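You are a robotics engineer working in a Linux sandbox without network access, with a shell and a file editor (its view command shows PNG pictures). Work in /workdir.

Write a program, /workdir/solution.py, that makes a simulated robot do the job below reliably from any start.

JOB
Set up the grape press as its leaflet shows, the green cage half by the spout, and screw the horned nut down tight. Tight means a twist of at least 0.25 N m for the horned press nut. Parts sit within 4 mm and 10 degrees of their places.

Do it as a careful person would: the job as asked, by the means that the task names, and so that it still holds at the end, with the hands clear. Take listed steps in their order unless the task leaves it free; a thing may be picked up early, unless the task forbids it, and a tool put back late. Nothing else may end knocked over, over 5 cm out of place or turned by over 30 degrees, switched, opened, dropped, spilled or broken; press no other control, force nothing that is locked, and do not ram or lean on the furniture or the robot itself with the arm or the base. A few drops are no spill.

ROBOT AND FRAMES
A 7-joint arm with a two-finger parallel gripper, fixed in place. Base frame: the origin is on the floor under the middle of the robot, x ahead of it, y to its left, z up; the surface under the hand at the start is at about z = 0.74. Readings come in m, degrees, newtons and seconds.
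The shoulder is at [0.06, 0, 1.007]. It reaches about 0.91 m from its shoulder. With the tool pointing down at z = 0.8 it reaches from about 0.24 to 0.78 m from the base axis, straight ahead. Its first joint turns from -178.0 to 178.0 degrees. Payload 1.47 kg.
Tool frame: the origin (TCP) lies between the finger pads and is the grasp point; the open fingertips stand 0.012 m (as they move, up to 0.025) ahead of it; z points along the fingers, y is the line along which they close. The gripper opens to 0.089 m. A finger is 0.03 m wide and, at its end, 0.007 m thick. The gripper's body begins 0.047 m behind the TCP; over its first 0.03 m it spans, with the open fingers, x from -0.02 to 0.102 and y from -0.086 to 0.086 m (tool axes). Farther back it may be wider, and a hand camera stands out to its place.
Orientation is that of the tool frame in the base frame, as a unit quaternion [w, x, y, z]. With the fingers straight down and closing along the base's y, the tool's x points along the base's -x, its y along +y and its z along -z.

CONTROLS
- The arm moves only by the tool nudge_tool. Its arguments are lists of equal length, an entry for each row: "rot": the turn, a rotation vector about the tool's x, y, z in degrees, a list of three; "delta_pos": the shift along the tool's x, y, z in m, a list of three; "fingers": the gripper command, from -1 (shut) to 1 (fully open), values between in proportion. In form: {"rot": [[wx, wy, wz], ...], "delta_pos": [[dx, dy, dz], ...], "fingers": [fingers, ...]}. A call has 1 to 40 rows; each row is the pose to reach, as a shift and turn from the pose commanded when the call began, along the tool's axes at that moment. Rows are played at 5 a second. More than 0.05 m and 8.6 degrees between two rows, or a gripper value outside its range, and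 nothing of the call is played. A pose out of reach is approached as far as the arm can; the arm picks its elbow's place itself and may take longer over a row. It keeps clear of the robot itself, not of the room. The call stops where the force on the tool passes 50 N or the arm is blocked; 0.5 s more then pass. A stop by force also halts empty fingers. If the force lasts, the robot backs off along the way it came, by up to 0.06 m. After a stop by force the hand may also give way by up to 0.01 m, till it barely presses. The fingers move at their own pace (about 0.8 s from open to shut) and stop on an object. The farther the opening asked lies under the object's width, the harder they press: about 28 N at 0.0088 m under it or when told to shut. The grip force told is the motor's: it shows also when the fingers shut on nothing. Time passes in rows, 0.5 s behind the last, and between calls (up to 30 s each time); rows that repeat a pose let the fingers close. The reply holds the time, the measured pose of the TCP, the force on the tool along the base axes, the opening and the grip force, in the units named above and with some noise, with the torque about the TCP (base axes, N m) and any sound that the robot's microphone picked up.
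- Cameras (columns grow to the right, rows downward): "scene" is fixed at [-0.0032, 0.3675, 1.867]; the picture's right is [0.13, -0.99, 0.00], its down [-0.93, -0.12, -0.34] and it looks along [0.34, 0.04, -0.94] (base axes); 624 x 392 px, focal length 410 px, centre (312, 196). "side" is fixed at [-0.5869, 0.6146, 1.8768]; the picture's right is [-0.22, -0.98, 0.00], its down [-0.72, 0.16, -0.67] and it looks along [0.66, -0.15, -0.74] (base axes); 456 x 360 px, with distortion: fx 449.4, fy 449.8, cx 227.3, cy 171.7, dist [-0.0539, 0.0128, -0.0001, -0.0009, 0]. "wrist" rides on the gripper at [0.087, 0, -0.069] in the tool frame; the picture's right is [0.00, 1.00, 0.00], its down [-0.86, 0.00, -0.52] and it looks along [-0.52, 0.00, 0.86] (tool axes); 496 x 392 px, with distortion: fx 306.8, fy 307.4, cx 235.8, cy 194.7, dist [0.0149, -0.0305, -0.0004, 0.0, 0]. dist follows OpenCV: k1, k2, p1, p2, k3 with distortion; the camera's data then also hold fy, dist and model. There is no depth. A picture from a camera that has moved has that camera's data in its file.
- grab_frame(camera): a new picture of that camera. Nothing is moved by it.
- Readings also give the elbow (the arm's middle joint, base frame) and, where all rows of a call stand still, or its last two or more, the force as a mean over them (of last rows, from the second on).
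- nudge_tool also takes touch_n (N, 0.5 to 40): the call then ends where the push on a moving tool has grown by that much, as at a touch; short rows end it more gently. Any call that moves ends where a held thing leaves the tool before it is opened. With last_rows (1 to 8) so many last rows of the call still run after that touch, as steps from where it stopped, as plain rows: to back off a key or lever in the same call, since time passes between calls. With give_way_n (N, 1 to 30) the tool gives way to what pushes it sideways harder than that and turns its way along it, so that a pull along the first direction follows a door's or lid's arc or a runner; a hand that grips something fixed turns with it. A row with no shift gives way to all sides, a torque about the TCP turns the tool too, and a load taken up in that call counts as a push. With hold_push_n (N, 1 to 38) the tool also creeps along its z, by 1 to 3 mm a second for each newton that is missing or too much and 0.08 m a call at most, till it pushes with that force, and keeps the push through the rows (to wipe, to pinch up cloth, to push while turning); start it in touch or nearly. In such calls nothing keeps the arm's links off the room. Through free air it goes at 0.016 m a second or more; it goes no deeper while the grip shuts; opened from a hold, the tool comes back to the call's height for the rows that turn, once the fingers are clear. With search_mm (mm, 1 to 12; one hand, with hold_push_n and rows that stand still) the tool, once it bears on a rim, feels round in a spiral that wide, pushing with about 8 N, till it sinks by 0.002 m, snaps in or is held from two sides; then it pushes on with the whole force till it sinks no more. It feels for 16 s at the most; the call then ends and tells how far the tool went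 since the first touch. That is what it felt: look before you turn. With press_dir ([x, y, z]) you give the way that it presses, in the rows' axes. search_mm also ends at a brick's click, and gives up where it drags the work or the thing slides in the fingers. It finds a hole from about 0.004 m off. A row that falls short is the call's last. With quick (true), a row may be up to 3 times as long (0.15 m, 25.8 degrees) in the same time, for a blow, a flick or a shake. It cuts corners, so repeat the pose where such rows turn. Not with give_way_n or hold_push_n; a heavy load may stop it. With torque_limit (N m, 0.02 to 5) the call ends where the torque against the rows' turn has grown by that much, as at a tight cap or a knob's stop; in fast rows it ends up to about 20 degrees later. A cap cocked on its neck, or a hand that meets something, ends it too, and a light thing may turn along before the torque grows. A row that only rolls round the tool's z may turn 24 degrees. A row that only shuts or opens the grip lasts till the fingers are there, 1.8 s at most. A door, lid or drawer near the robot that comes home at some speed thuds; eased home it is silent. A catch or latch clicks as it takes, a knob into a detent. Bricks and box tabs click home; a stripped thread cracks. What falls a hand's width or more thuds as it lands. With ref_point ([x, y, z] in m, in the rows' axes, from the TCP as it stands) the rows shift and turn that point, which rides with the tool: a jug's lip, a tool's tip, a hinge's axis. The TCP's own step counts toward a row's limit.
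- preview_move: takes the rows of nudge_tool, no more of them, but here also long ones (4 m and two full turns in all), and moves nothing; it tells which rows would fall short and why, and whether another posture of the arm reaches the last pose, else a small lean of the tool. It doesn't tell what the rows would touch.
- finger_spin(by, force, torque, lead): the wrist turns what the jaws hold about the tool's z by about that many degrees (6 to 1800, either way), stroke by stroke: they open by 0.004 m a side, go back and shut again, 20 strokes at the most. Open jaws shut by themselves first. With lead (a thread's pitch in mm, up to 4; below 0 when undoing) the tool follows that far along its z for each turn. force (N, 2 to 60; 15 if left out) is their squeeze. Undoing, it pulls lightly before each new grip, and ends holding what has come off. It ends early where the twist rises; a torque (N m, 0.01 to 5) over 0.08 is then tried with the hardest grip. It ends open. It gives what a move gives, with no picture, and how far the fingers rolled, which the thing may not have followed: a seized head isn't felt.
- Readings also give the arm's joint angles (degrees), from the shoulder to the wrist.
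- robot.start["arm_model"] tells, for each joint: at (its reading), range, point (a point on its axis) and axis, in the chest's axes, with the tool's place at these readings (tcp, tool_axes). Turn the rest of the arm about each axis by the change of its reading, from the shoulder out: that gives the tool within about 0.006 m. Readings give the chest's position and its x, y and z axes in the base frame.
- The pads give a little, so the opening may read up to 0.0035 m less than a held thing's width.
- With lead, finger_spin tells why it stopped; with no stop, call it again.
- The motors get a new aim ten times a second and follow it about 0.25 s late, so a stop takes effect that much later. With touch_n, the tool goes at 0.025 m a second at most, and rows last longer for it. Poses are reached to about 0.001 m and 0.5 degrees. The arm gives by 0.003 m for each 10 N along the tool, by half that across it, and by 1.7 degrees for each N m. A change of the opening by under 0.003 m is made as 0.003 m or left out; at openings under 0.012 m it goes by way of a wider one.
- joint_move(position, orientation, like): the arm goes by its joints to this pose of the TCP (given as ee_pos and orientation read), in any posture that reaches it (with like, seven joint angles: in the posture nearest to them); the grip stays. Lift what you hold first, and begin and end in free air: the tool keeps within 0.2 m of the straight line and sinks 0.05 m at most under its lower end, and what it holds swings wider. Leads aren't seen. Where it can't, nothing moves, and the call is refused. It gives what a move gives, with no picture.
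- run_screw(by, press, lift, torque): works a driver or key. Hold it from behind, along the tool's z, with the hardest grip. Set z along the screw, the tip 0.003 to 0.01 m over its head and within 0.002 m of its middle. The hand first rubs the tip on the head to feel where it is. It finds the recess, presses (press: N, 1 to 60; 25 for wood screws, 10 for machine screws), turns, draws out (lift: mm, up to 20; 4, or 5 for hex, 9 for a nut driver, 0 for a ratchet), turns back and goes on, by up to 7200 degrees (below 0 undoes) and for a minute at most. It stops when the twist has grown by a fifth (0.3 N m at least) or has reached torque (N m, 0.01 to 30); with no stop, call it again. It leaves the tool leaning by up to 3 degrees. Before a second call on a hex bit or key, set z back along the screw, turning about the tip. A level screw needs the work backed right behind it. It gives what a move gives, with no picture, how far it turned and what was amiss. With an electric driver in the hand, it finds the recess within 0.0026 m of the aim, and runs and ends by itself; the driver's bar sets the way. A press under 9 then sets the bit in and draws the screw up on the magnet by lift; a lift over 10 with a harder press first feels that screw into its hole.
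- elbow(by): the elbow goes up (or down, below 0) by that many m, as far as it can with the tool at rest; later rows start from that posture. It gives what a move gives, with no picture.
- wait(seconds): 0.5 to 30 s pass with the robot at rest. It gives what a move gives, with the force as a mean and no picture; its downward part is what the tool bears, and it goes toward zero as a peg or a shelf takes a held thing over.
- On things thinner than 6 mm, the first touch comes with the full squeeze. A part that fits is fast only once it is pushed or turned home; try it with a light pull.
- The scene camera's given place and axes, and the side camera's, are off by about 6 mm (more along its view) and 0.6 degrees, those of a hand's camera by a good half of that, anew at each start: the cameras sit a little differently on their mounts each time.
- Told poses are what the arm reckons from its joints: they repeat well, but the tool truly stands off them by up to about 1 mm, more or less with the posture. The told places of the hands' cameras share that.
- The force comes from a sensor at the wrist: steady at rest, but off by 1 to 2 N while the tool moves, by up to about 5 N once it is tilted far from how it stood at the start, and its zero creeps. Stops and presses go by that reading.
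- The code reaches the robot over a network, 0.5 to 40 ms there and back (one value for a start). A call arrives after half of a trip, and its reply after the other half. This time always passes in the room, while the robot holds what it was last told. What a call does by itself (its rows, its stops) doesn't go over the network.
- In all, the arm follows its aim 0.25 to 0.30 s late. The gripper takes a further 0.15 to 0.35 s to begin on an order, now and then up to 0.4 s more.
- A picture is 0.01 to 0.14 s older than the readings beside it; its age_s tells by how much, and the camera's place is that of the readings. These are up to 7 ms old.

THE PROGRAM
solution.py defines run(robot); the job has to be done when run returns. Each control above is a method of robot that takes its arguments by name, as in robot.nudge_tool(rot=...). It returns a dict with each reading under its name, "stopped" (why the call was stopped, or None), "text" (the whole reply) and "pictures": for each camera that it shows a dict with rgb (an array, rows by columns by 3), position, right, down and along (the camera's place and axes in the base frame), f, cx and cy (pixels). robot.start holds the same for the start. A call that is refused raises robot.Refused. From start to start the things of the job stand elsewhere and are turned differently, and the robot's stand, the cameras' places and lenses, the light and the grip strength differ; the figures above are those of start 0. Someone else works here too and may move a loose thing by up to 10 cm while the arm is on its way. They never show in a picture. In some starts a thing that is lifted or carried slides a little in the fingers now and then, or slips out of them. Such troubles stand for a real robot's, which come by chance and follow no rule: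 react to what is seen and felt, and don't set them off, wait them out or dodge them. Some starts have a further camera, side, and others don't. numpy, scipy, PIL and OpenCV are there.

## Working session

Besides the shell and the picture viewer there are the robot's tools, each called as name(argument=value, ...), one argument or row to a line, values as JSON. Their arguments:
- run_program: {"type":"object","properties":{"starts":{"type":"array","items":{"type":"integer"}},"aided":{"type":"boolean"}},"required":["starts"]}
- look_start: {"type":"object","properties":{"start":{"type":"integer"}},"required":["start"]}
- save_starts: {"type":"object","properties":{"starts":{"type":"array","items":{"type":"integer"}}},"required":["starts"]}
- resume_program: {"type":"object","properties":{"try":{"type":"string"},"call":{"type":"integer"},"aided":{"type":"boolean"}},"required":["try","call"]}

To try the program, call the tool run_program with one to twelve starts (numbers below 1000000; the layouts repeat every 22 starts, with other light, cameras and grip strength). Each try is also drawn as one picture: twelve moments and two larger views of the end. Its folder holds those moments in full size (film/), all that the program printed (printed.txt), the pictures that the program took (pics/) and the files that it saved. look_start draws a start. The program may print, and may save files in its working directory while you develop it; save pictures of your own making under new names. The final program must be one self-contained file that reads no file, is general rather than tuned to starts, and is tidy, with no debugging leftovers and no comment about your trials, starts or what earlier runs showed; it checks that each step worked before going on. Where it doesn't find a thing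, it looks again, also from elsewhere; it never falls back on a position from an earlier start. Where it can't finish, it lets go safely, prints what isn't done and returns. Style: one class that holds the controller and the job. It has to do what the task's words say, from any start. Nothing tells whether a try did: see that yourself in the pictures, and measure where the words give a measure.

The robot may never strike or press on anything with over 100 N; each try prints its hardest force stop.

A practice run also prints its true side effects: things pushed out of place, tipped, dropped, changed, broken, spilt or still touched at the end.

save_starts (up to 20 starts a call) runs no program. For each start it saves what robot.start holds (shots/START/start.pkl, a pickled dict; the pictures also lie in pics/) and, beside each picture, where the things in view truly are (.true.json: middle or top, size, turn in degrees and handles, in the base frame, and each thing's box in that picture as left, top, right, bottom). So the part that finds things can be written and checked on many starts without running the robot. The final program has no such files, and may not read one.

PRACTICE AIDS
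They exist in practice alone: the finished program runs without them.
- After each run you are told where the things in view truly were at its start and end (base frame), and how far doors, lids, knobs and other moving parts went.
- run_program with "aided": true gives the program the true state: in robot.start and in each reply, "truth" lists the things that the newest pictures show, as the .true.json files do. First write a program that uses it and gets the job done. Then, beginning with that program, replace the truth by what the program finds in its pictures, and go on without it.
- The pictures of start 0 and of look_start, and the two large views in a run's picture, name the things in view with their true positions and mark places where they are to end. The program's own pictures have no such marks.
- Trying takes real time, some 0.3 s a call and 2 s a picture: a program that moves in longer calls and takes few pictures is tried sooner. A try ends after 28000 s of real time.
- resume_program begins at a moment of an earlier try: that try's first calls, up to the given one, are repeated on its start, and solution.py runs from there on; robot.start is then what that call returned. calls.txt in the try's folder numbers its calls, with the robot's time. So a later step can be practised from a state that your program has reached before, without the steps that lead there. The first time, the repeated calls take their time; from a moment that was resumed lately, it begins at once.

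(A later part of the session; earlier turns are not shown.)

run_program(
  starts=[54,45,41,42,43,44,46,47,48,49,50,51],
)

```text
start 54: the program ran to its end; ended at 1736 s after 902 calls; force stops 0; side effects: none; picture: runs/042_start54/film.png
truly, at the start (base frame, m): black-banded cage half middle [0.22, 0.726, 0.781], turned -48.0 degrees; green-banded cage half middle [0.152, 0.614, 0.781], turned -40.0 degrees; half-moon board middle [0.538, 0.379, 0.756], turned -60.0 degrees; half-moon board middle [0.689, 0.221, 0.756], turned -28.0 degrees; press block middle [0.406, 0.291, 0.752], turned 37.0 degrees; press block middle [0.47, 0.252, 0.752], turned 48.0 degrees; press block middle [0.495, 0.207, 0.752], turned 49.0 degrees; press block middle [0.553, 0.188, 0.752], turned 48.0 degrees; press block middle [0.591, 0.151, 0.752], turned 44.0 degrees; press block middle [0.638, 0.06, 0.752], turned 40.0 degrees; spindle sleeve middle [0.361, 0.324, 0.77], turned -69.0 degrees; red pressure plate middle [0.111, 0.503, 0.75], turned -42.0 degrees; brass thrust ring middle [0.174, 0.44, 0.744], turned -74.0 degrees; cage pin middle [0.428, 0.144, 0.779], turned -45.0 degrees; cage pin middle [0.459, 0.114, 0.779], turned -45.0 degrees; brass spout strainer middle [0.495, 0.078, 0.775], turned 45.0 degrees
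truly, at the end (base frame, m): black-banded cage half middle [0.401, 0.472, 0.817], turned 135.0 degrees; green-banded cage half middle [0.349, 0.42, 0.817], turned -45.0 degrees; half-moon board middle [0.4, 0.47, 0.792], turned -45.0 degrees; half-moon board middle [0.351, 0.421, 0.792], turned 135.0 degrees; press block middle [0.397, 0.425, 0.802], turned 41.0 degrees; press block middle [0.355, 0.465, 0.802], turned 40.0 degrees; press block middle [0.394, 0.465, 0.826], turned 132.0 degrees; press block middle [0.357, 0.426, 0.826], turned 133.0 degrees; press block middle [0.357, 0.467, 0.85], turned 41.0 degrees; press block middle [0.395, 0.426, 0.85], turned 42.0 degrees; spindle sleeve middle [0.376, 0.445, 0.806], turned -160.0 degrees; red pressure plate middle [0.375, 0.447, 0.871], turned -49.0 degrees; brass thrust ring middle [0.375, 0.446, 0.886], turned -116.0 degrees; cage pin middle [0.443, 0.378, 0.833], turned -180.0 degrees; cage pin middle [0.307, 0.514, 0.833], turned 75.0 degrees; brass spout strainer middle [0.291, 0.363, 0.795], turned 135.0 degrees
The press is set up and tight.

start 45: the program ran to its end; ended at 1702 s after 931 calls; force stops 0; side effects: none; picture: runs/042_start45/film.png
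truly, at the start (base frame, m): black-banded cage half middle [0.27, 0.638, 0.781], turned -44.0 degrees; green-banded cage half middle [0.151, 0.603, 0.781], turned -45.0 degrees; half-moon board middle [0.552, 0.379, 0.756], turned -10.0 degrees; half-moon board middle [0.704, 0.241, 0.756], turned -37.0 degrees; press block middle [0.414, 0.315, 0.752], turned 40.0 degrees; press block middle [0.463, 0.271, 0.752], turned 36.0 degrees; press block middle [0.51, 0.207, 0.752], turned 37.0 degrees; press block middle [0.587, 0.201, 0.752], turned 55.0 degrees; press block middle [0.626, 0.161, 0.752], turned 38.0 degrees; press block middle [0.635, 0.048, 0.752], turned 47.0 degrees; spindle sleeve middle [0.335, 0.222, 0.77], turned -33.0 degrees; red pressure plate middle [0.115, 0.5, 0.75], turned -65.0 degrees; brass thrust ring middle [0.227, 0.448, 0.744], turned -74.0 degrees; cage pin middle [0.428, 0.144, 0.779], turned -45.0 degrees; cage pin middle [0.459, 0.114, 0.779], turned -45.0 degrees; brass spout strainer middle [0.495, 0.078, 0.775], turned 45.0 degrees
truly, at the end (base frame, m): black-banded cage half middle [0.401, 0.472, 0.817], turned 135.0 degrees; green-banded cage half middle [0.348, 0.42, 0.817], turned -45.0 degrees; half-moon board middle [0.4, 0.472, 0.792], turned -47.0 degrees; half-moon board middle [0.351, 0.422, 0.792], turned 135.0 degrees; press block middle [0.394, 0.424, 0.85], turned 47.0 degrees; press block middle [0.395, 0.426, 0.802], turned 42.0 degrees; press block middle [0.356, 0.467, 0.802], turned 48.0 degrees; press block middle [0.396, 0.464, 0.826], turned -47.0 degrees; press block middle [0.357, 0.426, 0.826], turned 134.0 degrees; press block middle [0.356, 0.465, 0.85], turned 43.0 degrees; spindle sleeve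 middle [0.375, 0.446, 0.806], turned -122.0 degrees; red pressure plate middle [0.375, 0.447, 0.872], turned -48.0 degrees; brass thrust ring middle [0.375, 0.446, 0.886], turned 134.0 degrees; cage pin middle [0.443, 0.378, 0.833], turned -180.0 degrees; cage pin middle [0.307, 0.514, 0.833], turned 30.0 degrees; brass spout strainer middle [0.292, 0.363, 0.795], turned -45.0 degrees
The press is set up and tight.

start 41: the program ran to its end; ended at 1764 s after 934 calls; force stops 0; side effects: none; picture: runs/042_start41/film.png
truly, at the start (base frame, m): black-banded cage half middle [0.223, 0.734, 0.781], turned -36.0 degrees; green-banded cage half middle [0.126, 0.627, 0.781], turned -43.0 degrees; half-moon board middle [0.53, 0.39, 0.756], turned -42.0 degrees; half-moon board middle [0.754, 0.277, 0.756], turned -43.0 degrees; press block middle [0.429, 0.297, 0.752], turned 40.0 degrees; press block middle [0.495, 0.27, 0.752], turned 57.0 degrees; press block middle [0.55, 0.242, 0.752], turned 37.0 degrees; press block middle [0.549, 0.163, 0.752], turned 40.0 degrees; press block middle [0.627, 0.176, 0.752], turned 45.0 degrees; press block middle [0.686, 0.106, 0.752], turned 79.0 degrees; spindle sleeve middle [0.349, 0.233, 0.77], turned -11.0 degrees; red pressure plate middle [0.128, 0.487, 0.75], turned -46.0 degrees; brass thrust ring middle [0.22, 0.41, 0.744], turned -49.0 degrees; cage pin middle [0.428, 0.144, 0.779], turned -45.0 degrees; cage pin middle [0.459, 0.114, 0.779], turned -45.0 degrees; brass spout strainer middle [0.495, 0.078, 0.775], turned 45.0 degrees
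truly, at the end (base frame, m): black-banded cage half middle [0.401, 0.471, 0.817], turned 134.0 degrees; green-banded cage half middle [0.349, 0.42, 0.817], turned -45.0 degrees; half-moon board middle [0.4, 0.47, 0.792], turned -45.0 degrees; half-moon board middle [0.351, 0.421, 0.792], turned 135.0 degrees; press block middle [0.396, 0.425, 0.802], turned 41.0 degrees; press block middle [0.356, 0.466, 0.802], turned 49.0 degrees; press block middle [0.356, 0.462, 0.85], turned -134.0 degrees; press block middle [0.395, 0.426, 0.85], turned 46.0 degrees; press block middle [0.394, 0.465, 0.826], turned 136.0 degrees; press block middle [0.355, 0.426, 0.826], turned -45.0 degrees; spindle sleeve middle [0.375, 0.446, 0.806], turned 19.0 degrees; red pressure plate middle [0.375, 0.444, 0.872], turned 136.0 degrees; brass thrust ring middle [0.375, 0.444, 0.886], turned -168.0 degrees; cage pin middle [0.443, 0.378, 0.833], turned 180.0 degrees; cage pin middle [0.307, 0.514, 0.833], turned 45.0 degrees; brass spout strainer middle [0.291, 0.362, 0.795], turned -45.0 degrees
The press is set up and tight.

start 42: the program ran to its end; ended at 1609 s after 828 calls; force stops 0; side effects: none; picture: runs/042_start42/film.png
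truly, at the start (base frame, m): black-banded cage half middle [0.284, 0.734, 0.781], turned -51.0 degrees; green-banded cage half middle [0.174, 0.573, 0.781], turned -42.0 degrees; half-moon board middle [0.531, 0.387, 0.756], turned -52.0 degrees; half-moon board middle [0.66, 0.254, 0.756], turned -48.0 degrees; press block middle [0.327, 0.283, 0.752], turned 48.0 degrees; press block middle [0.475, 0.239, 0.752], turned 37.0 degrees; press block middle [0.51, 0.194, 0.752], turned 53.0 degrees; press block middle [0.57, 0.178, 0.752], turned 45.0 degrees; press block middle [0.612, 0.142, 0.752], turned 38.0 degrees; press block middle [0.703, 0.152, 0.752], turned 47.0 degrees; spindle sleeve middle [0.381, 0.209, 0.77], turned -40.0 degrees; red pressure plate middle [0.098, 0.472, 0.75], turned -18.0 degrees; brass thrust ring middle [0.159, 0.351, 0.744], turned -53.0 degrees; cage pin middle [0.428, 0.144, 0.779], turned -45.0 degrees; cage pin middle [0.459, 0.114, 0.779], turned -45.0 degrees; brass spout strainer middle [0.495, 0.078, 0.775], turned 45.0 degrees
truly, at the end (base frame, m): black-banded cage half middle [0.401, 0.473, 0.817], turned 135.0 degrees; green-banded cage half middle [0.348, 0.42, 0.817], turned -45.0 degrees; half-moon board middle [0.4, 0.47, 0.792], turned -45.0 degrees; half-moon board middle [0.351, 0.421, 0.792], turned 135.0 degrees; press block middle [0.394, 0.424, 0.85], turned 46.0 degrees; press block middle [0.356, 0.466, 0.802], turned 49.0 degrees; press block middle [0.395, 0.424, 0.802], turned -140.0 degrees; press block middle [0.392, 0.465, 0.826], turned 133.0 degrees; press block middle [0.354, 0.427, 0.826], turned -47.0 degrees; press block middle [0.357, 0.465, 0.85], turned -137.0 degrees; spindle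 sleeve middle [0.376, 0.446, 0.806], turned -10.0 degrees; red pressure plate middle [0.375, 0.446, 0.872], turned 132.0 degrees; brass thrust ring middle [0.376, 0.445, 0.886], turned -44.0 degrees; cage pin middle [0.442, 0.378, 0.833], turned 179.0 degrees; cage pin middle [0.307, 0.514, 0.833], turned 45.0 degrees; brass spout strainer middle [0.292, 0.363, 0.795], turned 135.0 degrees
The press is set up and tight.

start 43: the program ran to its end; ended at 1581 s after 829 calls; force stops 0; side effects: none; picture: runs/042_start43/film.png
truly, at the start (base frame, m): black-banded cage half middle [0.288, 0.754, 0.781], turned -56.0 degrees; green-banded cage half middle [0.196, 0.634, 0.781], turned -53.0 degrees; half-moon board middle [0.586, 0.372, 0.756], turned -51.0 degrees; half-moon board middle [0.724, 0.206, 0.756], turned -37.0 degrees; press block middle [0.428, 0.285, 0.752], turned 49.0 degrees; press block middle [0.467, 0.24, 0.752], turned 26.0 degrees; press block middle [0.533, 0.214, 0.752], turned 40.0 degrees; press block middle [0.551, 0.151, 0.752], turned 47.0 degrees; press block middle [0.619, 0.14, 0.752], turned 46.0 degrees; press block middle [0.599, 0.039, 0.752], turned 36.0 degrees; spindle sleeve middle [0.342, 0.3, 0.77], turned -63.0 degrees; red pressure plate middle [0.129, 0.491, 0.75], turned -30.0 degrees; brass thrust ring middle [0.192, 0.374, 0.744], turned -62.0 degrees; cage pin middle [0.428, 0.144, 0.779], turned -45.0 degrees; cage pin middle [0.459, 0.114, 0.779], turned -45.0 degrees; brass spout strainer middle [0.495, 0.078, 0.775], turned 45.0 degrees
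truly, at the end (base frame, m): black-banded cage half middle [0.401, 0.472, 0.817], turned 135.0 degrees; green-banded cage half middle [0.35, 0.419, 0.817], turned -45.0 degrees; half-moon board middle [0.401, 0.47, 0.792], turned -46.0 degrees; half-moon board middle [0.351, 0.42, 0.792], turned 134.0 degrees; press block middle [0.397, 0.425, 0.802], turned 41.0 degrees; press block middle [0.356, 0.467, 0.802], turned 48.0 degrees; press block middle [0.395, 0.465, 0.826], turned 133.0 degrees; press block middle [0.355, 0.429, 0.826], turned 133.0 degrees; press block middle [0.358, 0.466, 0.85], turned 42.0 degrees; press block middle [0.395, 0.426, 0.85], turned 42.0 degrees; spindle sleeve middle [0.375, 0.446, 0.806], turned 42.0 degrees; red pressure plate middle [0.376, 0.446, 0.871], turned -49.0 degrees; brass thrust ring middle [0.376, 0.446, 0.886], turned -6.0 degrees; cage pin middle [0.443, 0.378, 0.833], turned 180.0 degrees; cage pin middle [0.307, 0.514, 0.833], turned 75.0 degrees; brass spout strainer middle [0.291, 0.361, 0.796], turned 135.0 degrees
The press is set up and tight.

start 44: the program ran to its end; ended at 1522 s after 821 calls; force stops 0; side effects: none; picture: runs/042_start44/film.png
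truly, at the start (base frame, m): black-banded cage half middle [0.285, 0.693, 0.781], turned -76.0 degrees; green-banded cage half middle [0.151, 0.603, 0.781], turned -45.0 degrees; half-moon board middle [0.539, 0.393, 0.756], turned -65.0 degrees; half-moon board middle [0.719, 0.216, 0.756], turned -58.0 degrees; press block middle [0.436, 0.305, 0.752], turned 73.0 degrees; press block middle [0.489, 0.25, 0.752], turned 43.0 degrees; press block middle [0.544, 0.226, 0.752], turned 39.0 degrees; press block middle [0.564, 0.179, 0.752], turned 48.0 degrees; press block middle [0.606, 0.136, 0.752], turned 39.0 degrees; press block middle [0.666, 0.088, 0.752], turned 68.0 degrees; spindle sleeve middle [0.263, 0.254, 0.77], turned -52.0 degrees; red pressure plate middle [0.11, 0.519, 0.75], turned -48.0 degrees; brass thrust ring middle [0.198, 0.416, 0.744], turned -34.0 degrees; cage pin middle [0.428, 0.144, 0.779], turned -45.0 degrees; cage pin middle [0.459, 0.114, 0.779], turned -45.0 degrees; brass spout strainer middle [0.495, 0.078, 0.775], turned 45.0 degrees
truly, at the end (base frame, m): black-banded cage half middle [0.402, 0.472, 0.817], turned 135.0 degrees; green-banded cage half middle [0.348, 0.419, 0.817], turned -45.0 degrees; half-moon board middle [0.4, 0.47, 0.792], turned -45.0 degrees; half-moon board middle [0.351, 0.42, 0.792], turned 135.0 degrees; press block middle [0.395, 0.425, 0.802], turned -139.0 degrees; press block middle [0.355, 0.466, 0.802], turned 49.0 degrees; press block middle [0.394, 0.464, 0.826], turned -46.0 degrees; press block middle [0.355, 0.427, 0.826], turned 135.0 degrees; press block middle [0.357, 0.465, 0.85], turned 45.0 degrees; press block middle [0.394, 0.426, 0.85], turned 44.0 degrees; spindle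 sleeve middle [0.375, 0.445, 0.806], turned -141.0 degrees; red pressure plate middle [0.374, 0.445, 0.872], turned 134.0 degrees; brass thrust ring middle [0.376, 0.445, 0.886], turned -125.0 degrees; cage pin middle [0.443, 0.376, 0.833], turned -180.0 degrees; cage pin middle [0.307, 0.513, 0.833], turned 60.0 degrees; brass spout strainer middle [0.291, 0.362, 0.795], turned -45.0 degrees
The press is set up and tight.

start 46: the program ran to its end; ended at 1475 s after 800 calls; force stops 0; side effects: none; picture: runs/042_start46/film.png
truly, at the start (base frame, m): black-banded cage half middle [0.309, 0.763, 0.781], turned -73.0 degrees; green-banded cage half middle [0.157, 0.641, 0.781], turned -56.0 degrees; half-moon board middle [0.535, 0.421, 0.756], turned -38.0 degrees; half-moon board middle [0.697, 0.213, 0.756], turned -56.0 degrees; press block middle [0.424, 0.3, 0.752], turned 59.0 degrees; press block middle [0.477, 0.244, 0.752], turned 43.0 degrees; press block middle [0.552, 0.235, 0.752], turned 49.0 degrees; press block middle [0.572, 0.179, 0.752], turned 51.0 degrees; press block middle [0.592, 0.124, 0.752], turned 55.0 degrees; press block middle [0.616, 0.04, 0.752], turned 39.0 degrees; spindle sleeve middle [0.295, 0.22, 0.77], turned -67.0 degrees; red pressure plate middle [0.113, 0.505, 0.75], turned -54.0 degrees; brass thrust ring middle [0.222, 0.399, 0.744], turned -75.0 degrees; cage pin middle [0.428, 0.144, 0.779], turned -45.0 degrees; cage pin middle [0.459, 0.114, 0.779], turned -45.0 degrees; brass spout strainer middle [0.495, 0.078, 0.775], turned 45.0 degrees
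truly, at the end (base frame, m): black-banded cage half middle [0.401, 0.472, 0.817], turned 135.0 degrees; green-banded cage half middle [0.349, 0.42, 0.817], turned -45.0 degrees; half-moon board middle [0.399, 0.47, 0.792], turned -45.0 degrees; half-moon board middle [0.351, 0.421, 0.792], turned 134.0 degrees; press block middle [0.396, 0.426, 0.802], turned -139.0 degrees; press block middle [0.355, 0.466, 0.802], turned -140.0 degrees; press block middle [0.394, 0.466, 0.826], turned 133.0 degrees; press block middle [0.356, 0.427, 0.826], turned -47.0 degrees; press block middle [0.356, 0.466, 0.85], turned 42.0 degrees; press block middle [0.394, 0.427, 0.85], turned 43.0 degrees; spindle sleeve middle [0.376, 0.446, 0.806], turned -157.0 degrees; red pressure plate middle [0.375, 0.447, 0.871], turned -48.0 degrees; brass thrust ring middle [0.375, 0.447, 0.886], turned -168.0 degrees; cage pin middle [0.443, 0.378, 0.833], turned 180.0 degrees; cage pin middle [0.307, 0.514, 0.833], turned 60.0 degrees; brass spout strainer middle [0.291, 0.361, 0.796], turned 135.0 degrees
The press is set up and tight.

start 47: the program ran to its end; ended at 1860 s after 962 calls; force stops 0; side effects: none; picture: runs/042_start47/film.png
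truly, at the start (base frame, m): black-banded cage half middle [0.216, 0.715, 0.781], turned -34.0 degrees; green-banded cage half middle [0.177, 0.548, 0.781], turned -52.0 degrees; half-moon board middle [0.534, 0.42, 0.756], turned -60.0 degrees; half-moon board middle [0.713, 0.317, 0.756], turned -25.0 degrees; press block middle [0.432, 0.317, 0.752], turned 50.0 degrees; press block middle [0.443, 0.253, 0.752], turned 33.0 degrees; press block middle [0.537, 0.258, 0.752], turned 38.0 degrees; press block middle [0.549, 0.171, 0.752], turned 34.0 degrees; press block middle [0.584, 0.122, 0.752], turned 43.0 degrees; press block middle [0.637, 0.067, 0.752], turned 46.0 degrees; spindle sleeve middle [0.348, 0.214, 0.77], turned -61.0 degrees; red pressure plate middle [0.095, 0.461, 0.75], turned -54.0 degrees; brass thrust ring middle [0.227, 0.316, 0.744], turned -51.0 degrees; cage pin middle [0.428, 0.144, 0.779], turned -45.0 degrees; cage pin middle [0.459, 0.114, 0.779], turned -45.0 degrees; brass spout strainer middle [0.495, 0.078, 0.775], turned 45.0 degrees
truly, at the end (base frame, m): black-banded cage half middle [0.4, 0.471, 0.817], turned 135.0 degrees; green-banded cage half middle [0.348, 0.419, 0.817], turned -45.0 degrees; half-moon board middle [0.4, 0.469, 0.792], turned -45.0 degrees; half-moon board middle [0.351, 0.421, 0.792], turned 134.0 degrees; press block middle [0.355, 0.467, 0.802], turned -131.0 degrees; press block middle [0.396, 0.425, 0.802], turned 40.0 degrees; press block middle [0.393, 0.465, 0.826], turned 133.0 degrees; press block middle [0.354, 0.428, 0.826], turned 133.0 degrees; press block middle [0.357, 0.466, 0.85], turned 43.0 degrees; press block middle [0.394, 0.426, 0.85], turned 43.0 degrees; spindle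 sleeve middle [0.375, 0.446, 0.806], turned -61.0 degrees; red pressure plate middle [0.375, 0.445, 0.871], turned 132.0 degrees; brass thrust ring middle [0.375, 0.446, 0.886], turned -53.0 degrees; cage pin middle [0.442, 0.377, 0.833], turned -179.0 degrees; cage pin middle [0.306, 0.514, 0.833], turned -150.0 degrees; brass spout strainer middle [0.291, 0.363, 0.795], turned -45.0 degrees
The press is set up and tight.

start 48: the program ran to its end; ended at 1569 s after 828 calls; force stops 0; side effects: none; picture: runs/042_start48/film.png
truly, at the start (base frame, m): black-banded cage half middle [0.211, 0.709, 0.781], turned -48.0 degrees; green-banded cage half middle [0.149, 0.586, 0.781], turned -40.0 degrees; half-moon board middle [0.586, 0.363, 0.756], turned -34.0 degrees; half-moon board middle [0.72, 0.196, 0.756], turned -59.0 degrees; press block middle [0.421, 0.312, 0.752], turned 66.0 degrees; press block middle [0.474, 0.25, 0.752], turned 27.0 degrees; press block middle [0.549, 0.223, 0.752], turned 45.0 degrees; press block middle [0.564, 0.179, 0.752], turned 48.0 degrees; press block middle [0.593, 0.13, 0.752], turned 61.0 degrees; press block middle [0.596, 0.021, 0.752], turned 50.0 degrees; spindle sleeve middle [0.356, 0.253, 0.77], turned -57.0 degrees; red pressure plate middle [0.062, 0.473, 0.75], turned -50.0 degrees; brass thrust ring middle [0.204, 0.321, 0.744], turned -13.0 degrees; cage pin middle [0.428, 0.144, 0.779], turned -45.0 degrees; cage pin middle [0.459, 0.114, 0.779], turned -45.0 degrees; brass spout strainer middle [0.495, 0.078, 0.775], turned 45.0 degrees
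truly, at the end (base frame, m): black-banded cage half middle [0.401, 0.472, 0.817], turned 135.0 degrees; green-banded cage half middle [0.349, 0.42, 0.817], turned -45.0 degrees; half-moon board middle [0.399, 0.47, 0.792], turned -45.0 degrees; half-moon board middle [0.351, 0.42, 0.792], turned 135.0 degrees; press block middle [0.396, 0.425, 0.802], turned -139.0 degrees; press block middle [0.354, 0.466, 0.802], turned -140.0 degrees; press block middle [0.394, 0.427, 0.85], turned 43.0 degrees; press block middle [0.357, 0.465, 0.85], turned -138.0 degrees; press block middle [0.395, 0.465, 0.826], turned -47.0 degrees; press block middle [0.356, 0.427, 0.826], turned -47.0 degrees; spindle sleeve middle [0.375, 0.445, 0.806], turned -72.0 degrees; red pressure plate middle [0.375, 0.446, 0.871], turned -49.0 degrees; brass thrust ring middle [0.375, 0.447, 0.886], turned -32.0 degrees; cage pin middle [0.444, 0.377, 0.833], turned -180.0 degrees; cage pin middle [0.307, 0.513, 0.833], turned -30.0 degrees; brass spout strainer middle [0.292, 0.363, 0.795], turned -45.0 degrees
The press is set up and tight.

start 49: the program ran to its end; ended at 1866 s after 959 calls; force stops 0; side effects: none; picture: runs/042_start49/film.png
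truly, at the start (base frame, m): black-banded cage half middle [0.19, 0.761, 0.781], turned -26.0 degrees; green-banded cage half middle [0.05, 0.703, 0.781], turned -43.0 degrees; half-moon board middle [0.47, 0.476, 0.756], turned -46.0 degrees; half-moon board middle [0.623, 0.273, 0.756], turned -37.0 degrees; press block middle [0.317, 0.313, 0.752], turned 63.0 degrees; press block middle [0.409, 0.308, 0.752], turned 45.0 degrees; press block middle [0.455, 0.29, 0.752], turned 46.0 degrees; press block middle [0.472, 0.235, 0.752], turned 36.0 degrees; press block middle [0.513, 0.193, 0.752], turned 40.0 degrees; press block middle [0.594, 0.144, 0.752], turned 47.0 degrees; spindle sleeve middle [0.279, 0.395, 0.77], turned -11.0 degrees; red pressure plate middle [0.003, 0.542, 0.75], turned -47.0 degrees; brass thrust ring middle [0.18, 0.508, 0.744], turned -57.0 degrees; cage pin middle [0.358, 0.215, 0.779], turned -45.0 degrees; cage pin middle [0.388, 0.185, 0.779], turned -45.0 degrees; brass spout strainer middle [0.424, 0.148, 0.775], turned 45.0 degrees
truly, at the end (base frame, m): black-banded cage half middle [0.329, 0.542, 0.817], turned 135.0 degrees; green-banded cage half middle [0.278, 0.49, 0.817], turned -44.0 degrees; half-moon board middle [0.326, 0.544, 0.792], turned -42.0 degrees; half-moon board middle [0.28, 0.492, 0.792], turned 136.0 degrees; press block middle [0.324, 0.504, 0.802], turned 54.0 degrees; press block middle [0.325, 0.533, 0.826], turned 135.0 degrees; press block middle [0.285, 0.497, 0.826], turned -45.0 degrees; press block middle [0.283, 0.538, 0.802], turned 53.0 degrees; press block middle [0.286, 0.536, 0.85], turned -135.0 degrees; press block middle [0.324, 0.497, 0.85], turned -135.0 degrees; spindle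 sleeve middle [0.303, 0.517, 0.806], turned 93.0 degrees; red pressure plate middle [0.305, 0.516, 0.872], turned 135.0 degrees; brass thrust ring middle [0.304, 0.515, 0.886], turned 27.0 degrees; cage pin middle [0.372, 0.449, 0.833], turned 179.0 degrees; cage pin middle [0.235, 0.584, 0.833], turned 74.0 degrees; brass spout strainer middle [0.22, 0.432, 0.796], turned 135.0 degrees
The press is set up and tight.

start 50: the program ran to its end; ended at 1522 s after 837 calls; force stops 0; side effects: none; picture: runs/042_start50/film.png
truly, at the start (base frame, m): black-banded cage half middle [0.305, 0.705, 0.781], turned -36.0 degrees; green-banded cage half middle [0.212, 0.608, 0.781], turned -41.0 degrees; half-moon board middle [0.546, 0.397, 0.756], turned -26.0 degrees; half-moon board middle [0.685, 0.222, 0.756], turned -52.0 degrees; press block middle [0.385, 0.246, 0.752], turned 51.0 degrees; press block middle [0.493, 0.255, 0.752], turned 36.0 degrees; press block middle [0.519, 0.21, 0.752], turned 47.0 degrees; press block middle [0.545, 0.16, 0.752], turned 49.0 degrees; press block middle [0.6, 0.128, 0.752], turned 50.0 degrees; press block middle [0.624, 0.079, 0.752], turned 50.0 degrees; spindle sleeve middle [0.278, 0.223, 0.77], turned -34.0 degrees; red pressure plate middle [0.106, 0.519, 0.75], turned -43.0 degrees; brass thrust ring middle [0.213, 0.386, 0.744], turned -54.0 degrees; cage pin middle [0.428, 0.144, 0.779], turned -45.0 degrees; cage pin middle [0.459, 0.114, 0.779], turned -45.0 degrees; brass spout strainer middle [0.495, 0.078, 0.775], turned 45.0 degrees
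truly, at the end (base frame, m): black-banded cage half middle [0.401, 0.471, 0.817], turned 135.0 degrees; green-banded cage half middle [0.348, 0.419, 0.817], turned -45.0 degrees; half-moon board middle [0.399, 0.47, 0.792], turned -45.0 degrees; half-moon board middle [0.351, 0.421, 0.792], turned 135.0 degrees; press block middle [0.396, 0.426, 0.802], turned 41.0 degrees; press block middle [0.394, 0.466, 0.826], turned 133.0 degrees; press block middle [0.355, 0.466, 0.802], turned -132.0 degrees; press block middle [0.354, 0.428, 0.826], turned 133.0 degrees; press block middle [0.358, 0.467, 0.85], turned 42.0 degrees; press block middle [0.395, 0.427, 0.85], turned 43.0 degrees; spindle sleeve middle [0.375, 0.447, 0.806], turned -34.0 degrees; red pressure plate middle [0.375, 0.447, 0.871], turned -48.0 degrees; brass thrust ring middle [0.375, 0.447, 0.886], turned 156.0 degrees; cage pin middle [0.442, 0.376, 0.833], turned -180.0 degrees; cage pin middle [0.306, 0.514, 0.833], turned 45.0 degrees; brass spout strainer middle [0.291, 0.363, 0.795], turned 135.0 degrees
The press is set up and tight.

start 51: the program ran to its end; ended at 1628 s after 865 calls; force stops 0; side effects: none; picture: runs/042_start51/film.png
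truly, at the start (base frame, m): black-banded cage half middle [0.617, 0.223, 0.781], turned -96.0 degrees; green-banded cage half middle [0.48, 0.252, 0.781], turned -100.0 degrees; half-moon board middle [0.613, -0.157, 0.756], turned -90.0 degrees; half-moon board middle [0.654, -0.402, 0.756], turned -84.0 degrees; press block middle [0.401, -0.139, 0.752], turned -23.0 degrees; press block middle [0.489, -0.199, 0.752], turned 2.0 degrees; press block middle [0.469, -0.261, 0.752], turned 13.0 degrees; press block middle [0.51, -0.321, 0.752], turned 0.0 degrees; press block middle [0.459, -0.382, 0.752], turned 5.0 degrees; press block middle [0.405, -0.457, 0.752], turned 37.0 degrees; spindle sleeve middle [0.309, -0.095, 0.77], turned -61.0 degrees; red pressure plate middle [0.332, 0.205, 0.75], turned -99.0 degrees; brass thrust ring middle [0.416, 0.073, 0.744], turned -116.0 degrees; cage pin middle [0.355, -0.251, 0.779], turned -90.0 degrees; cage pin middle [0.355, -0.294, 0.779], turned -90.0 degrees; brass spout strainer middle [0.355, -0.345, 0.775], turned 0.0 degrees
truly, at the end (base frame, m): black-banded cage half middle [0.567, -0.001, 0.817], turned 90.0 degrees; green-banded cage half middle [0.493, 0.0, 0.817], turned -90.0 degrees; half-moon board middle [0.565, 0.0, 0.792], turned -90.0 degrees; half-moon board middle [0.495, 0.0, 0.792], turned 90.0 degrees; press block middle [0.532, 0.028, 0.802], turned 4.0 degrees; press block middle [0.531, -0.029, 0.802], turned -4.0 degrees; press block middle [0.556, 0.0, 0.826], turned 88.0 degrees; press block middle [0.503, 0.002, 0.826], turned 89.0 degrees; press block middle [0.531, 0.025, 0.85], turned -2.0 degrees; press block middle [0.53, -0.027, 0.85], turned -2.0 degrees; spindle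 sleeve middle [0.53, 0.001, 0.806], turned -121.0 degrees; red pressure plate middle [0.53, -0.001, 0.871], turned 87.0 degrees; brass thrust ring middle [0.531, 0.0, 0.886], turned 2.0 degrees; cage pin middle [0.53, -0.096, 0.833], turned 135.0 degrees; cage pin middle [0.53, 0.096, 0.833], turned -89.0 degrees; brass spout strainer middle [0.413, 0.0, 0.795], turned 90.0 degrees
The press is set up and tight.
```

```bash
cd /workdir; python3 sm.py 042;  awk '/=== step 2 after/{f=1} /=== step 8 after/{f=0} f' runs/042_start49/log.txt | grep -v "^> " | cut -c1-210 | head -150
```

```text
042_start41 last step 17 
  s6 @242 p49 grasp: fingers closed to 0 mm on block now block[80 285 0|172] todo 11; 
  s8 catch1 @333 p66 grasp: hand did not get to its place (stopped in row 13: force on  now todo 9; 
  s10 @417 p85 fit_in: black cage half does not sit well now todo 7; 
  s12 catch1 
  s13 catch1
042_start42 last step 17 
  s6 @236 p49 grasp: fingers closed to 0 mm on block now block[62 254 0|174] todo 11;
042_start43 last step 17 
  s11 @385 p74 grasp: fingers closed to 0 mm on green now green[-121 -213 0|-5] todo 6;
042_start44 last step 17 
  s10 slide5/3 
  s12 catch1
042_start45 last step 17 
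  s3 slide10/4 @141 p37 put: board did not go down to its seat now board[-53 380 0|-175] todo 14; 
  s15 catch1
042_start46 last step 17
042_start47 last step 17 
  s7 @265 p54 carry: block slipped out of fingers now block[75 192 0|-118] todo 10; 
  s14 @517 p98 put: plate slipped out of fingers now plate[0 0 130|-89 0 179] todo 3; staged:plate @556 p107 fit_in: plate did not stay as it was put now plate[119 -235 19|-90 0 179] todo 3; staged:plate @600 p116 fit_in: plate did not stay as it was put now plate[120 -219 0|-90] todo 3;
042_start48 last step 17 
  s12 catch1
042_start49 last step 17 
  s1 slide15/0 catch1 
  s6 slide17/3 
  s7 @285 p58 carry: block slipped out of fingers now block[57 275 0|-163] todo 10; 
  s8 catch1 @347 p68 grasp: hand did not get to its place (stopped in row 7: force on t now block[-16 364 0|175] todo 9; 
  s10 staged:black slide6/1 
  s11 slide5/0 
  s13 catch1 
  s15 staged:ring @635 p117 carry: ring slipped out of fingers now ring[132 -135 0|-7] todo 2;
042_start50 last step 17 
  s1 catch1 
  s12 catch1
042_start51 last step 17 
  s3 @139 p31 grasp: fingers closed to 0 mm on board now board[-149 355 0|-170] todo 14; 
  s15 staged:ring
042_start54 last step 17 
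  s1 staged:sleeve 
  s7 @297 p59 carry: block slipped out of fingers now block[49 197 0|-179] todo 10; 
  s15 @579 p107 carry: ring slipped out of fingers now ring[131 -124 0|22] todo 2;
=== step 2 after call 124
  plan board [-54.7 145.3 0.0|179.4 0.0 0.0] lean 16 app None pads [42.   0.  29.5] [60. 16.] tcp 43.7 open 31.6 cost 4.1 seat [0.0 0.0 36.2|180.0 0.0 0.0]
  pic 28
  refit board 0.69 n200 [-0.22 -0.07 -0.4   0.    0.    0.06] -> [-54.5 145.2 -0.4|179.5 0.0 0.0]
  135 nudge4 t262.4 [-98.5 141.4 43.2|-120.6 16.1 -179.9] F[-0.4, -0.3, 0.2] w17.6 
  pic 29
  grasp board 0.54 n156 [ 0.01  0.04 -0.01  0.02 -0.1   0.03]
  way 18 -64,156,72 -58,138,72 -52,119,72 -43,91,72 -38,73,72 -29,45,72 -23,27,72 -13,0,117
  pic 30
  fits [ 0.65 ] press 0.70 n381 [-0.09  0.22 -0.27  0.    0.    0.  ] inhand [-0.5 -0.1 -0.2 -0.1  0.1  0. ] -> held [-14.0 -0.0 117.2|179.8 -0.2 0.1]
  pic 31
  fits [ 0.58 ] press 0.70 n298 [ 0.07  0.21 -0.15  0.    0.    0.  ] inhand [-0.5 -0.1  0.  -0.2 -0.  -0. ] -> held [-14.2 0.1 60.0|179.9 -0.1 -0.1]
  150 nudge17 t286.2 [-44.6 -3.1 79.6|-120.0 16.0 -180.0] F[0.3, -0.3, 0.3] w17.6 touch_n=3 STOP stopped in row 13: the force on the tool changed by as much 
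  pic 32
  fits [ 0.56 ] press 0.66 n312 [-0.07 -0.09  0.26  0.    0.    0.  ] inhand [-0.3 -0.3  0.2 -0.1 -0.3 -0.3] -> held [-0.0 0.7 35.9|-179.9 0.2 -0.2]
  pic 33
  refit board 0.66 n210 [-0.01  0.73 -0.29  0.    0.   -0.18] -> [-0.6 0.2 35.9|-179.9 0.0 0.0]
=== step 3 after call 158
  plan board [-19.9 402.7 0.0|-171.7 0.0 0.0] lean 16 app None pads [42.   0.  29.5] [-60.  16.] tcp 43.7 open 31.6 cost 3.6 seat [0.0 0.0 36.2|0.0 0.0 0.0]
  pic 34
  refit board 0.75 n213 [-0.45  0.62 -0.28  0.    0.   -0.04] -> [-20.0 402.0 -0.3|-171.7 0.0 0.0]
  169 nudge4 t319.0 [-63.8 398.9 43.2|128.5 15.7 -179.9] F[0.0, -0.3, 0.3] w17.6 
  pic 35
  grasp board 0.65 n160 [-0.12 -0.08  0.02 -0.03  0.01 -0.37]
  way 35 -19,401,21 -6,365,47 17,318,50 40,266,51 57,208,52 62,143,70 50,73,74 14,0,117
  pic 36
  fits [ 0.43 ] press 0.69 n423 [0.   0.36 0.12 0.   0.   0.  ] inhand [ 0.6  0.2 -0.  -0.2 -0.5  0.5] -> held [13.3 0.2 116.9|-0.3 0.5 -0.1]
  pic 37
  fits [ 0.46 ] press 0.64 n363 [-0.17  0.13  0.06  0.    0.    0.  ] inhand [ 0.7  0.1 -0.2 -0.1 -0.7  0.7] -> held [14.2 0.3 59.5|-0.5 0.1 0.2]
  183 nudge16 t344.9 [43.4 -3.0 79.3|-59.2 15.4 -179.7] F[-0.2, -0.5, 0.1] w17.6 touch_n=3 STOP stopped in row 12: the force on the tool changed by as much 
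  pic 38
  fits [ 0.63 ] press 0.62 n327 [-0.44  0.09 -0.02  0.    0.    0.  ] inhand [ 0.8  0.2 -0.3 -0.1 -0.7  0.7] -> held [-0.4 -0.3 35.8|0.0 0.1 0.2]
  pic 39
  refit board 0.68 n212 [ 0.33  0.25 -0.32  0.    0.    0.26] -> [-0.7 -0.3 35.9|0.3 0.0 0.0]
=== step 4 after call 191
  plan block [134.2 152.8 0.0|-161.7 0.0 0.0] lean 0 app None pads [40.  0. 20.] [0. 0.] tcp 38.0 open 38 cost 8.2 seat [0.0 28.8 50.2|176.0 0.0 0.0]
  (plan took 9.6s cpu)
  pic 40
  refit block 0.91 n113 [-0.05 -0.09 -0.11  0.    0.    0.15] -> [134.3 152.8 -0.1|-161.6 0.0 0.0]
  201 nudge4 t385.3 [96.3 140.5 37.8|-161.5 0.0 -180.0] F[-0.6, -0.4, -0.1] w23.9 
  pic 41
  grasp block 0.77 n60 [-0.39 -0.23 -0.01  0.03 -0.02 -0.22]
  way 19 134,153,21 119,145,21 97,146,21 82,150,21 59,151,21 44,143,35 22,109,72 0,38,91
  pic 42
  fits [ 0.72 ] press 0.75 n441 [-0.09  0.1   0.08  0.    0.    0.  ] inhand [-0.4 -0.  -0.2 -0.   0.1  0.1] -> held [-0.0 38.3 91.1|175.9 -0.1 0.1]
  pic 43
  fits [ 0.66 ] press 0.70 n340 [0.07 0.08 0.15 0.   0.   0.  ] inhand [-0.3  0.1 -0.3  0.  -0.   0.2] -> held [-0.0 38.7 63.7|175.9 0.0 0.2]
  215 nudge16 t404.4 [-40.6 31.4 87.7|176.1 0.1 -179.9] F[-0.3, -0.5, 0.2] w23.9 touch_n=3 STOP stopped in row 10: the force on the tool changed by as much 
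  pic 44
  fits [ 0.68 ] press 0.70 n319 [-0.1  -0.    0.21  0.    0.    0.  ] inhand [-0.3  0.1  1.3  0.  -0.9  0.1] -> held [-0.1 28.6 49.1|176.0 1.0 0.2]
  pic 45
  refit block 0.85 n113 [ 0.42  0.68 -0.11  0.    0.    0.07] -> [-1.2 28.5 50.1|176.1 0.0 0.0]
=== step 5 after call 223
  plan block [80.2 317.5 0.0|170.9 0.0 0.0] lean 0 app None pads [40.  0. 20.] [0. 0.] tcp 38.0 open 38 cost 8.5 seat [0.0 -28.8 50.2|-176.0 0.0 0.0]
  (plan took 8.1s cpu)
  pic 46
  refit block 0.90 n113 [-0.14  0.18 -0.12  0.    0.    0.24] -> [80.1 317.2 -0.1|171.1 0.0 0.0]
  233 nudge4 t442.4 [39.9 323.1 38.0|170.9 -0.1 180.0] F[-0.4, -0.6, 0.4] w23.9 
  pic 47
  grasp block 0.75 n57 [-0.53 -0.18  0.01  0.01 -0.01 -0.08]
  way 32 81,317,21 70,321,21 59,311,22 46,277,45 36,233,45 23,157,40 12,79,119 0,-38,203
  pic 48
  fits [ 0.7 ] press 0.81 n554 [ 0.04 -0.   -0.13  0.    0.    0.  ] inhand [-1.1 -0.  -0.2 -0.  -0.3  0.2] -> held [-0.2 -39.1 202.2|-176.4 0.1 0.1]
  pic 49
  fits [ 0.62 ] press 0.73 n372 [-0.2  -0.1   0.34  0.    0.    0.  ] inhand [-1.2 -0.1  0.1 -0.1 -0.   0.1] -> held [0.2 -39.0 64.8|-175.8 -0.2 0.1]
  248 nudge15 t472.4 [-41.6 -31.6 88.1|-175.7 -0.0 -179.9] F[-0.2, -0.5, 0.4] w23.9 touch_n=3 STOP stopped in row 13: the force on the tool changed by as much 
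  pic 50
  fits [ 0.69 ] press 0.74 n339 [0.   0.04 0.35 0.   0.   0.  ] inhand [-1.3 -0.1  0.3 -0.1  0.2  0.2] -> held [-0.6 -28.8 49.6|-175.9 -0.2 0.0]
  pic 51
  refit block 0.82 n113 [ 0.5   0.37 -0.14  0.    0.   -0.09] -> [-1.1 -28.7 50.1|-176.0 0.0 0.0]
=== step 6 after call 256
  plan block [72.7 221.4 0.0|179.9 0.0 0.0] lean 8 app None pads [35.  0. 20.] [0. 8.] tcp 29.9 open 33.0 cost 4.8 seat [-27.0 0.0 74.2|-90.0 0.0 0.0]
  (plan took 9.1s cpu)
  pic 52
  refit block 0.90 n113 [ 0.04  0.34 -0.1   0.    0.    0.07] -> [72.5 221.2 -0.1|-180.0 0.0 0.0]
  266 nudge4 t512.7 [35.5 221.7 29.7|-180.0 7.9 -180.0] F[0.1, -0.6, 0.1] w23.9 
  pic 53
  grasp block 0.78 n67 [-0.26 -0.3  -0.05  0.02 -0.04  0.23]
  way 24 73,221,21 54,187,21 28,147,60 0,104,72 -33,51,95 -50,20,96 -55,0,96 -37,0,95
  pic 54
  fits [ 0.55 ] press 0.69 n420 [-0.16  0.29 -0.12  0.    0.    0.  ] inhand [ 1.2 -0.2 17.   0.   3.  -0.2] -> held [-36.9 -1.1 76.4|-90.2 -3.2 0.2]
  277 nudge15 t530.3 [-27.5 -39.3 120.6|-90.3 11.3 -179.7] F[-0.6, -0.4, 0.5] w23.9 touch_n=3 STOP stopped in row 12: the force on the tool changed by as much 
  pic 55
  fits [ 0.59 ] press 0.72 n439 [-0.29  0.21  0.05  0.    0.    0.  ] inhand [ 1.2 -0.2 17.   0.1  2.7 -0.2] -> held [-26.9 -0.1 74.3|-90.2 0.5 0.2]
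  pic 56
  refit block 0.74 n114 [ 1.46 -1.74  0.03  0.    0.   -0.33] -> [-26.9 1.9 74.2|-90.5 0.0 0.0]
=== step 7 after call 285
  plan block [53.0 267.1 0.0|-179.1 0.0 0.0] lean 8 app None pads [35.  0. 20.] [0. 8.] tcp 29.9 open 38 cost 4.1 seat [27.0 0.0 74.2|-90.0 0.0 0.0]
  (plan took 5.3s cpu)
  pic 57
  refit block 0.90 n113 [-0.26  0.2  -0.17  0.    0.   -0.18] -> [53.0 266.7 -0.2|-179.3 0.0 0.0]
  295 nudge4 t566.7 [16.4 266.2 30.2|-179.1 8.0 -179.8] F[-0.5, -0.5, 0.0] w23.9 
  pic 58
  grasp block 0.71 n68 [-0.42 -0.26 -0.04  0.08 -0.08  0.04]
  way 25 53,266,21 57,276,21 70,262,21 92,219,21 105,173,21 107,104,72 91,54,93 37,0,117
! carry: the block slipped out of the fingers
! put: the block slipped out of the fingers
! fit_in: the block slipped out of the fingers
=== step r after call 300
  pic 59
  pic 60
  pic 61
  pic 62
  hunt block 1.19 (0.78; next 0.46) at [57.5 275.8 -0.9|-163.6 -0.1 -0.8] pics 62 centre [ 71. 262.]
  refit block 0.22 n232 [2.24 2.13 0.02 0.   0.   1.49] -> [-4.3 28.6 50.1|177.6 0.0 0.0]
  hunt block 0.52 (0.73; next 0.21) at [-6.1 21.3 49.0|-171.7 -0.8 1.6] pics 62 centre [0. 0.]
  to do 10
  (check_seated took 8.4s cpu)
# now block[57.5 275.7 0.0|-163.6 0.0 0.0] todo 10
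  (recover took 19.0s cpu)
=== step 7 after call 317
  plan block [57.5 275.7 0.0|-163.6 0.0 0.0] lean 8 app None pads [-35.   0.  20.] [180.   8.] tcp 29.9 open 38 cost 4.5 seat [27.0 0.0 74.2|90.0 0.0 0.0]
  (plan took 7.5s cpu)
  pic 63
  refit block 0.82 n113 [ 0.21  0.01 -0.02  0.    0.    0.01] -> [57.4 275.8 -0.0|-163.6 0.0 0.0]
  326 nudge4 t643.8 [92.3 286.1 30.2|16.6 7.8 179.9] F[-0.2, -0.2, -0.2] w23.9 
  pic 64
  grasp block 0.81 n69 [ 0.61  0.83 -0.06 -0.25  0.14 -0.09]
  way 51 56,275,21 58,232,25 67,181,28 79,127,62 88,77,112 89,35,83 76,8,91 37,0,95
  pic 65
  fits [ 0.8 ] press 0.71 n467 [-0.24  0.05  0.28  0.    0.    0.  ] inhand [-1.  -0.1  0.2 -0.1  0.2 -0. ] -> held [36.7 -0.1 95.4|90.0 0.1 -0.0]
  339 nudge16 t674.1 [27.2 -37.0 104.3|-89.9 8.1 -179.9] F[-0.1, -0.6, 0.3] w23.9 touch_n=3 STOP stopped in row 12: the force on the tool changed by as much 
  pic 66
  fits [ 0.61 ] press 0.68 n437 [-0.32  0.02  0.32  0.    0.    0.  ] inhand [-1.1 -0.1  0.2 -0.1  0.2 -0. ] -> held [27.2 0.4 74.3|90.1 0.2 0.0]
  pic 67
  refit block 0.74 n113 [-0.63  0.47 -0.11  0.    0.   -0.13] -> [27.3 -0.3 74.1|90.0 0.0 0.0]
```

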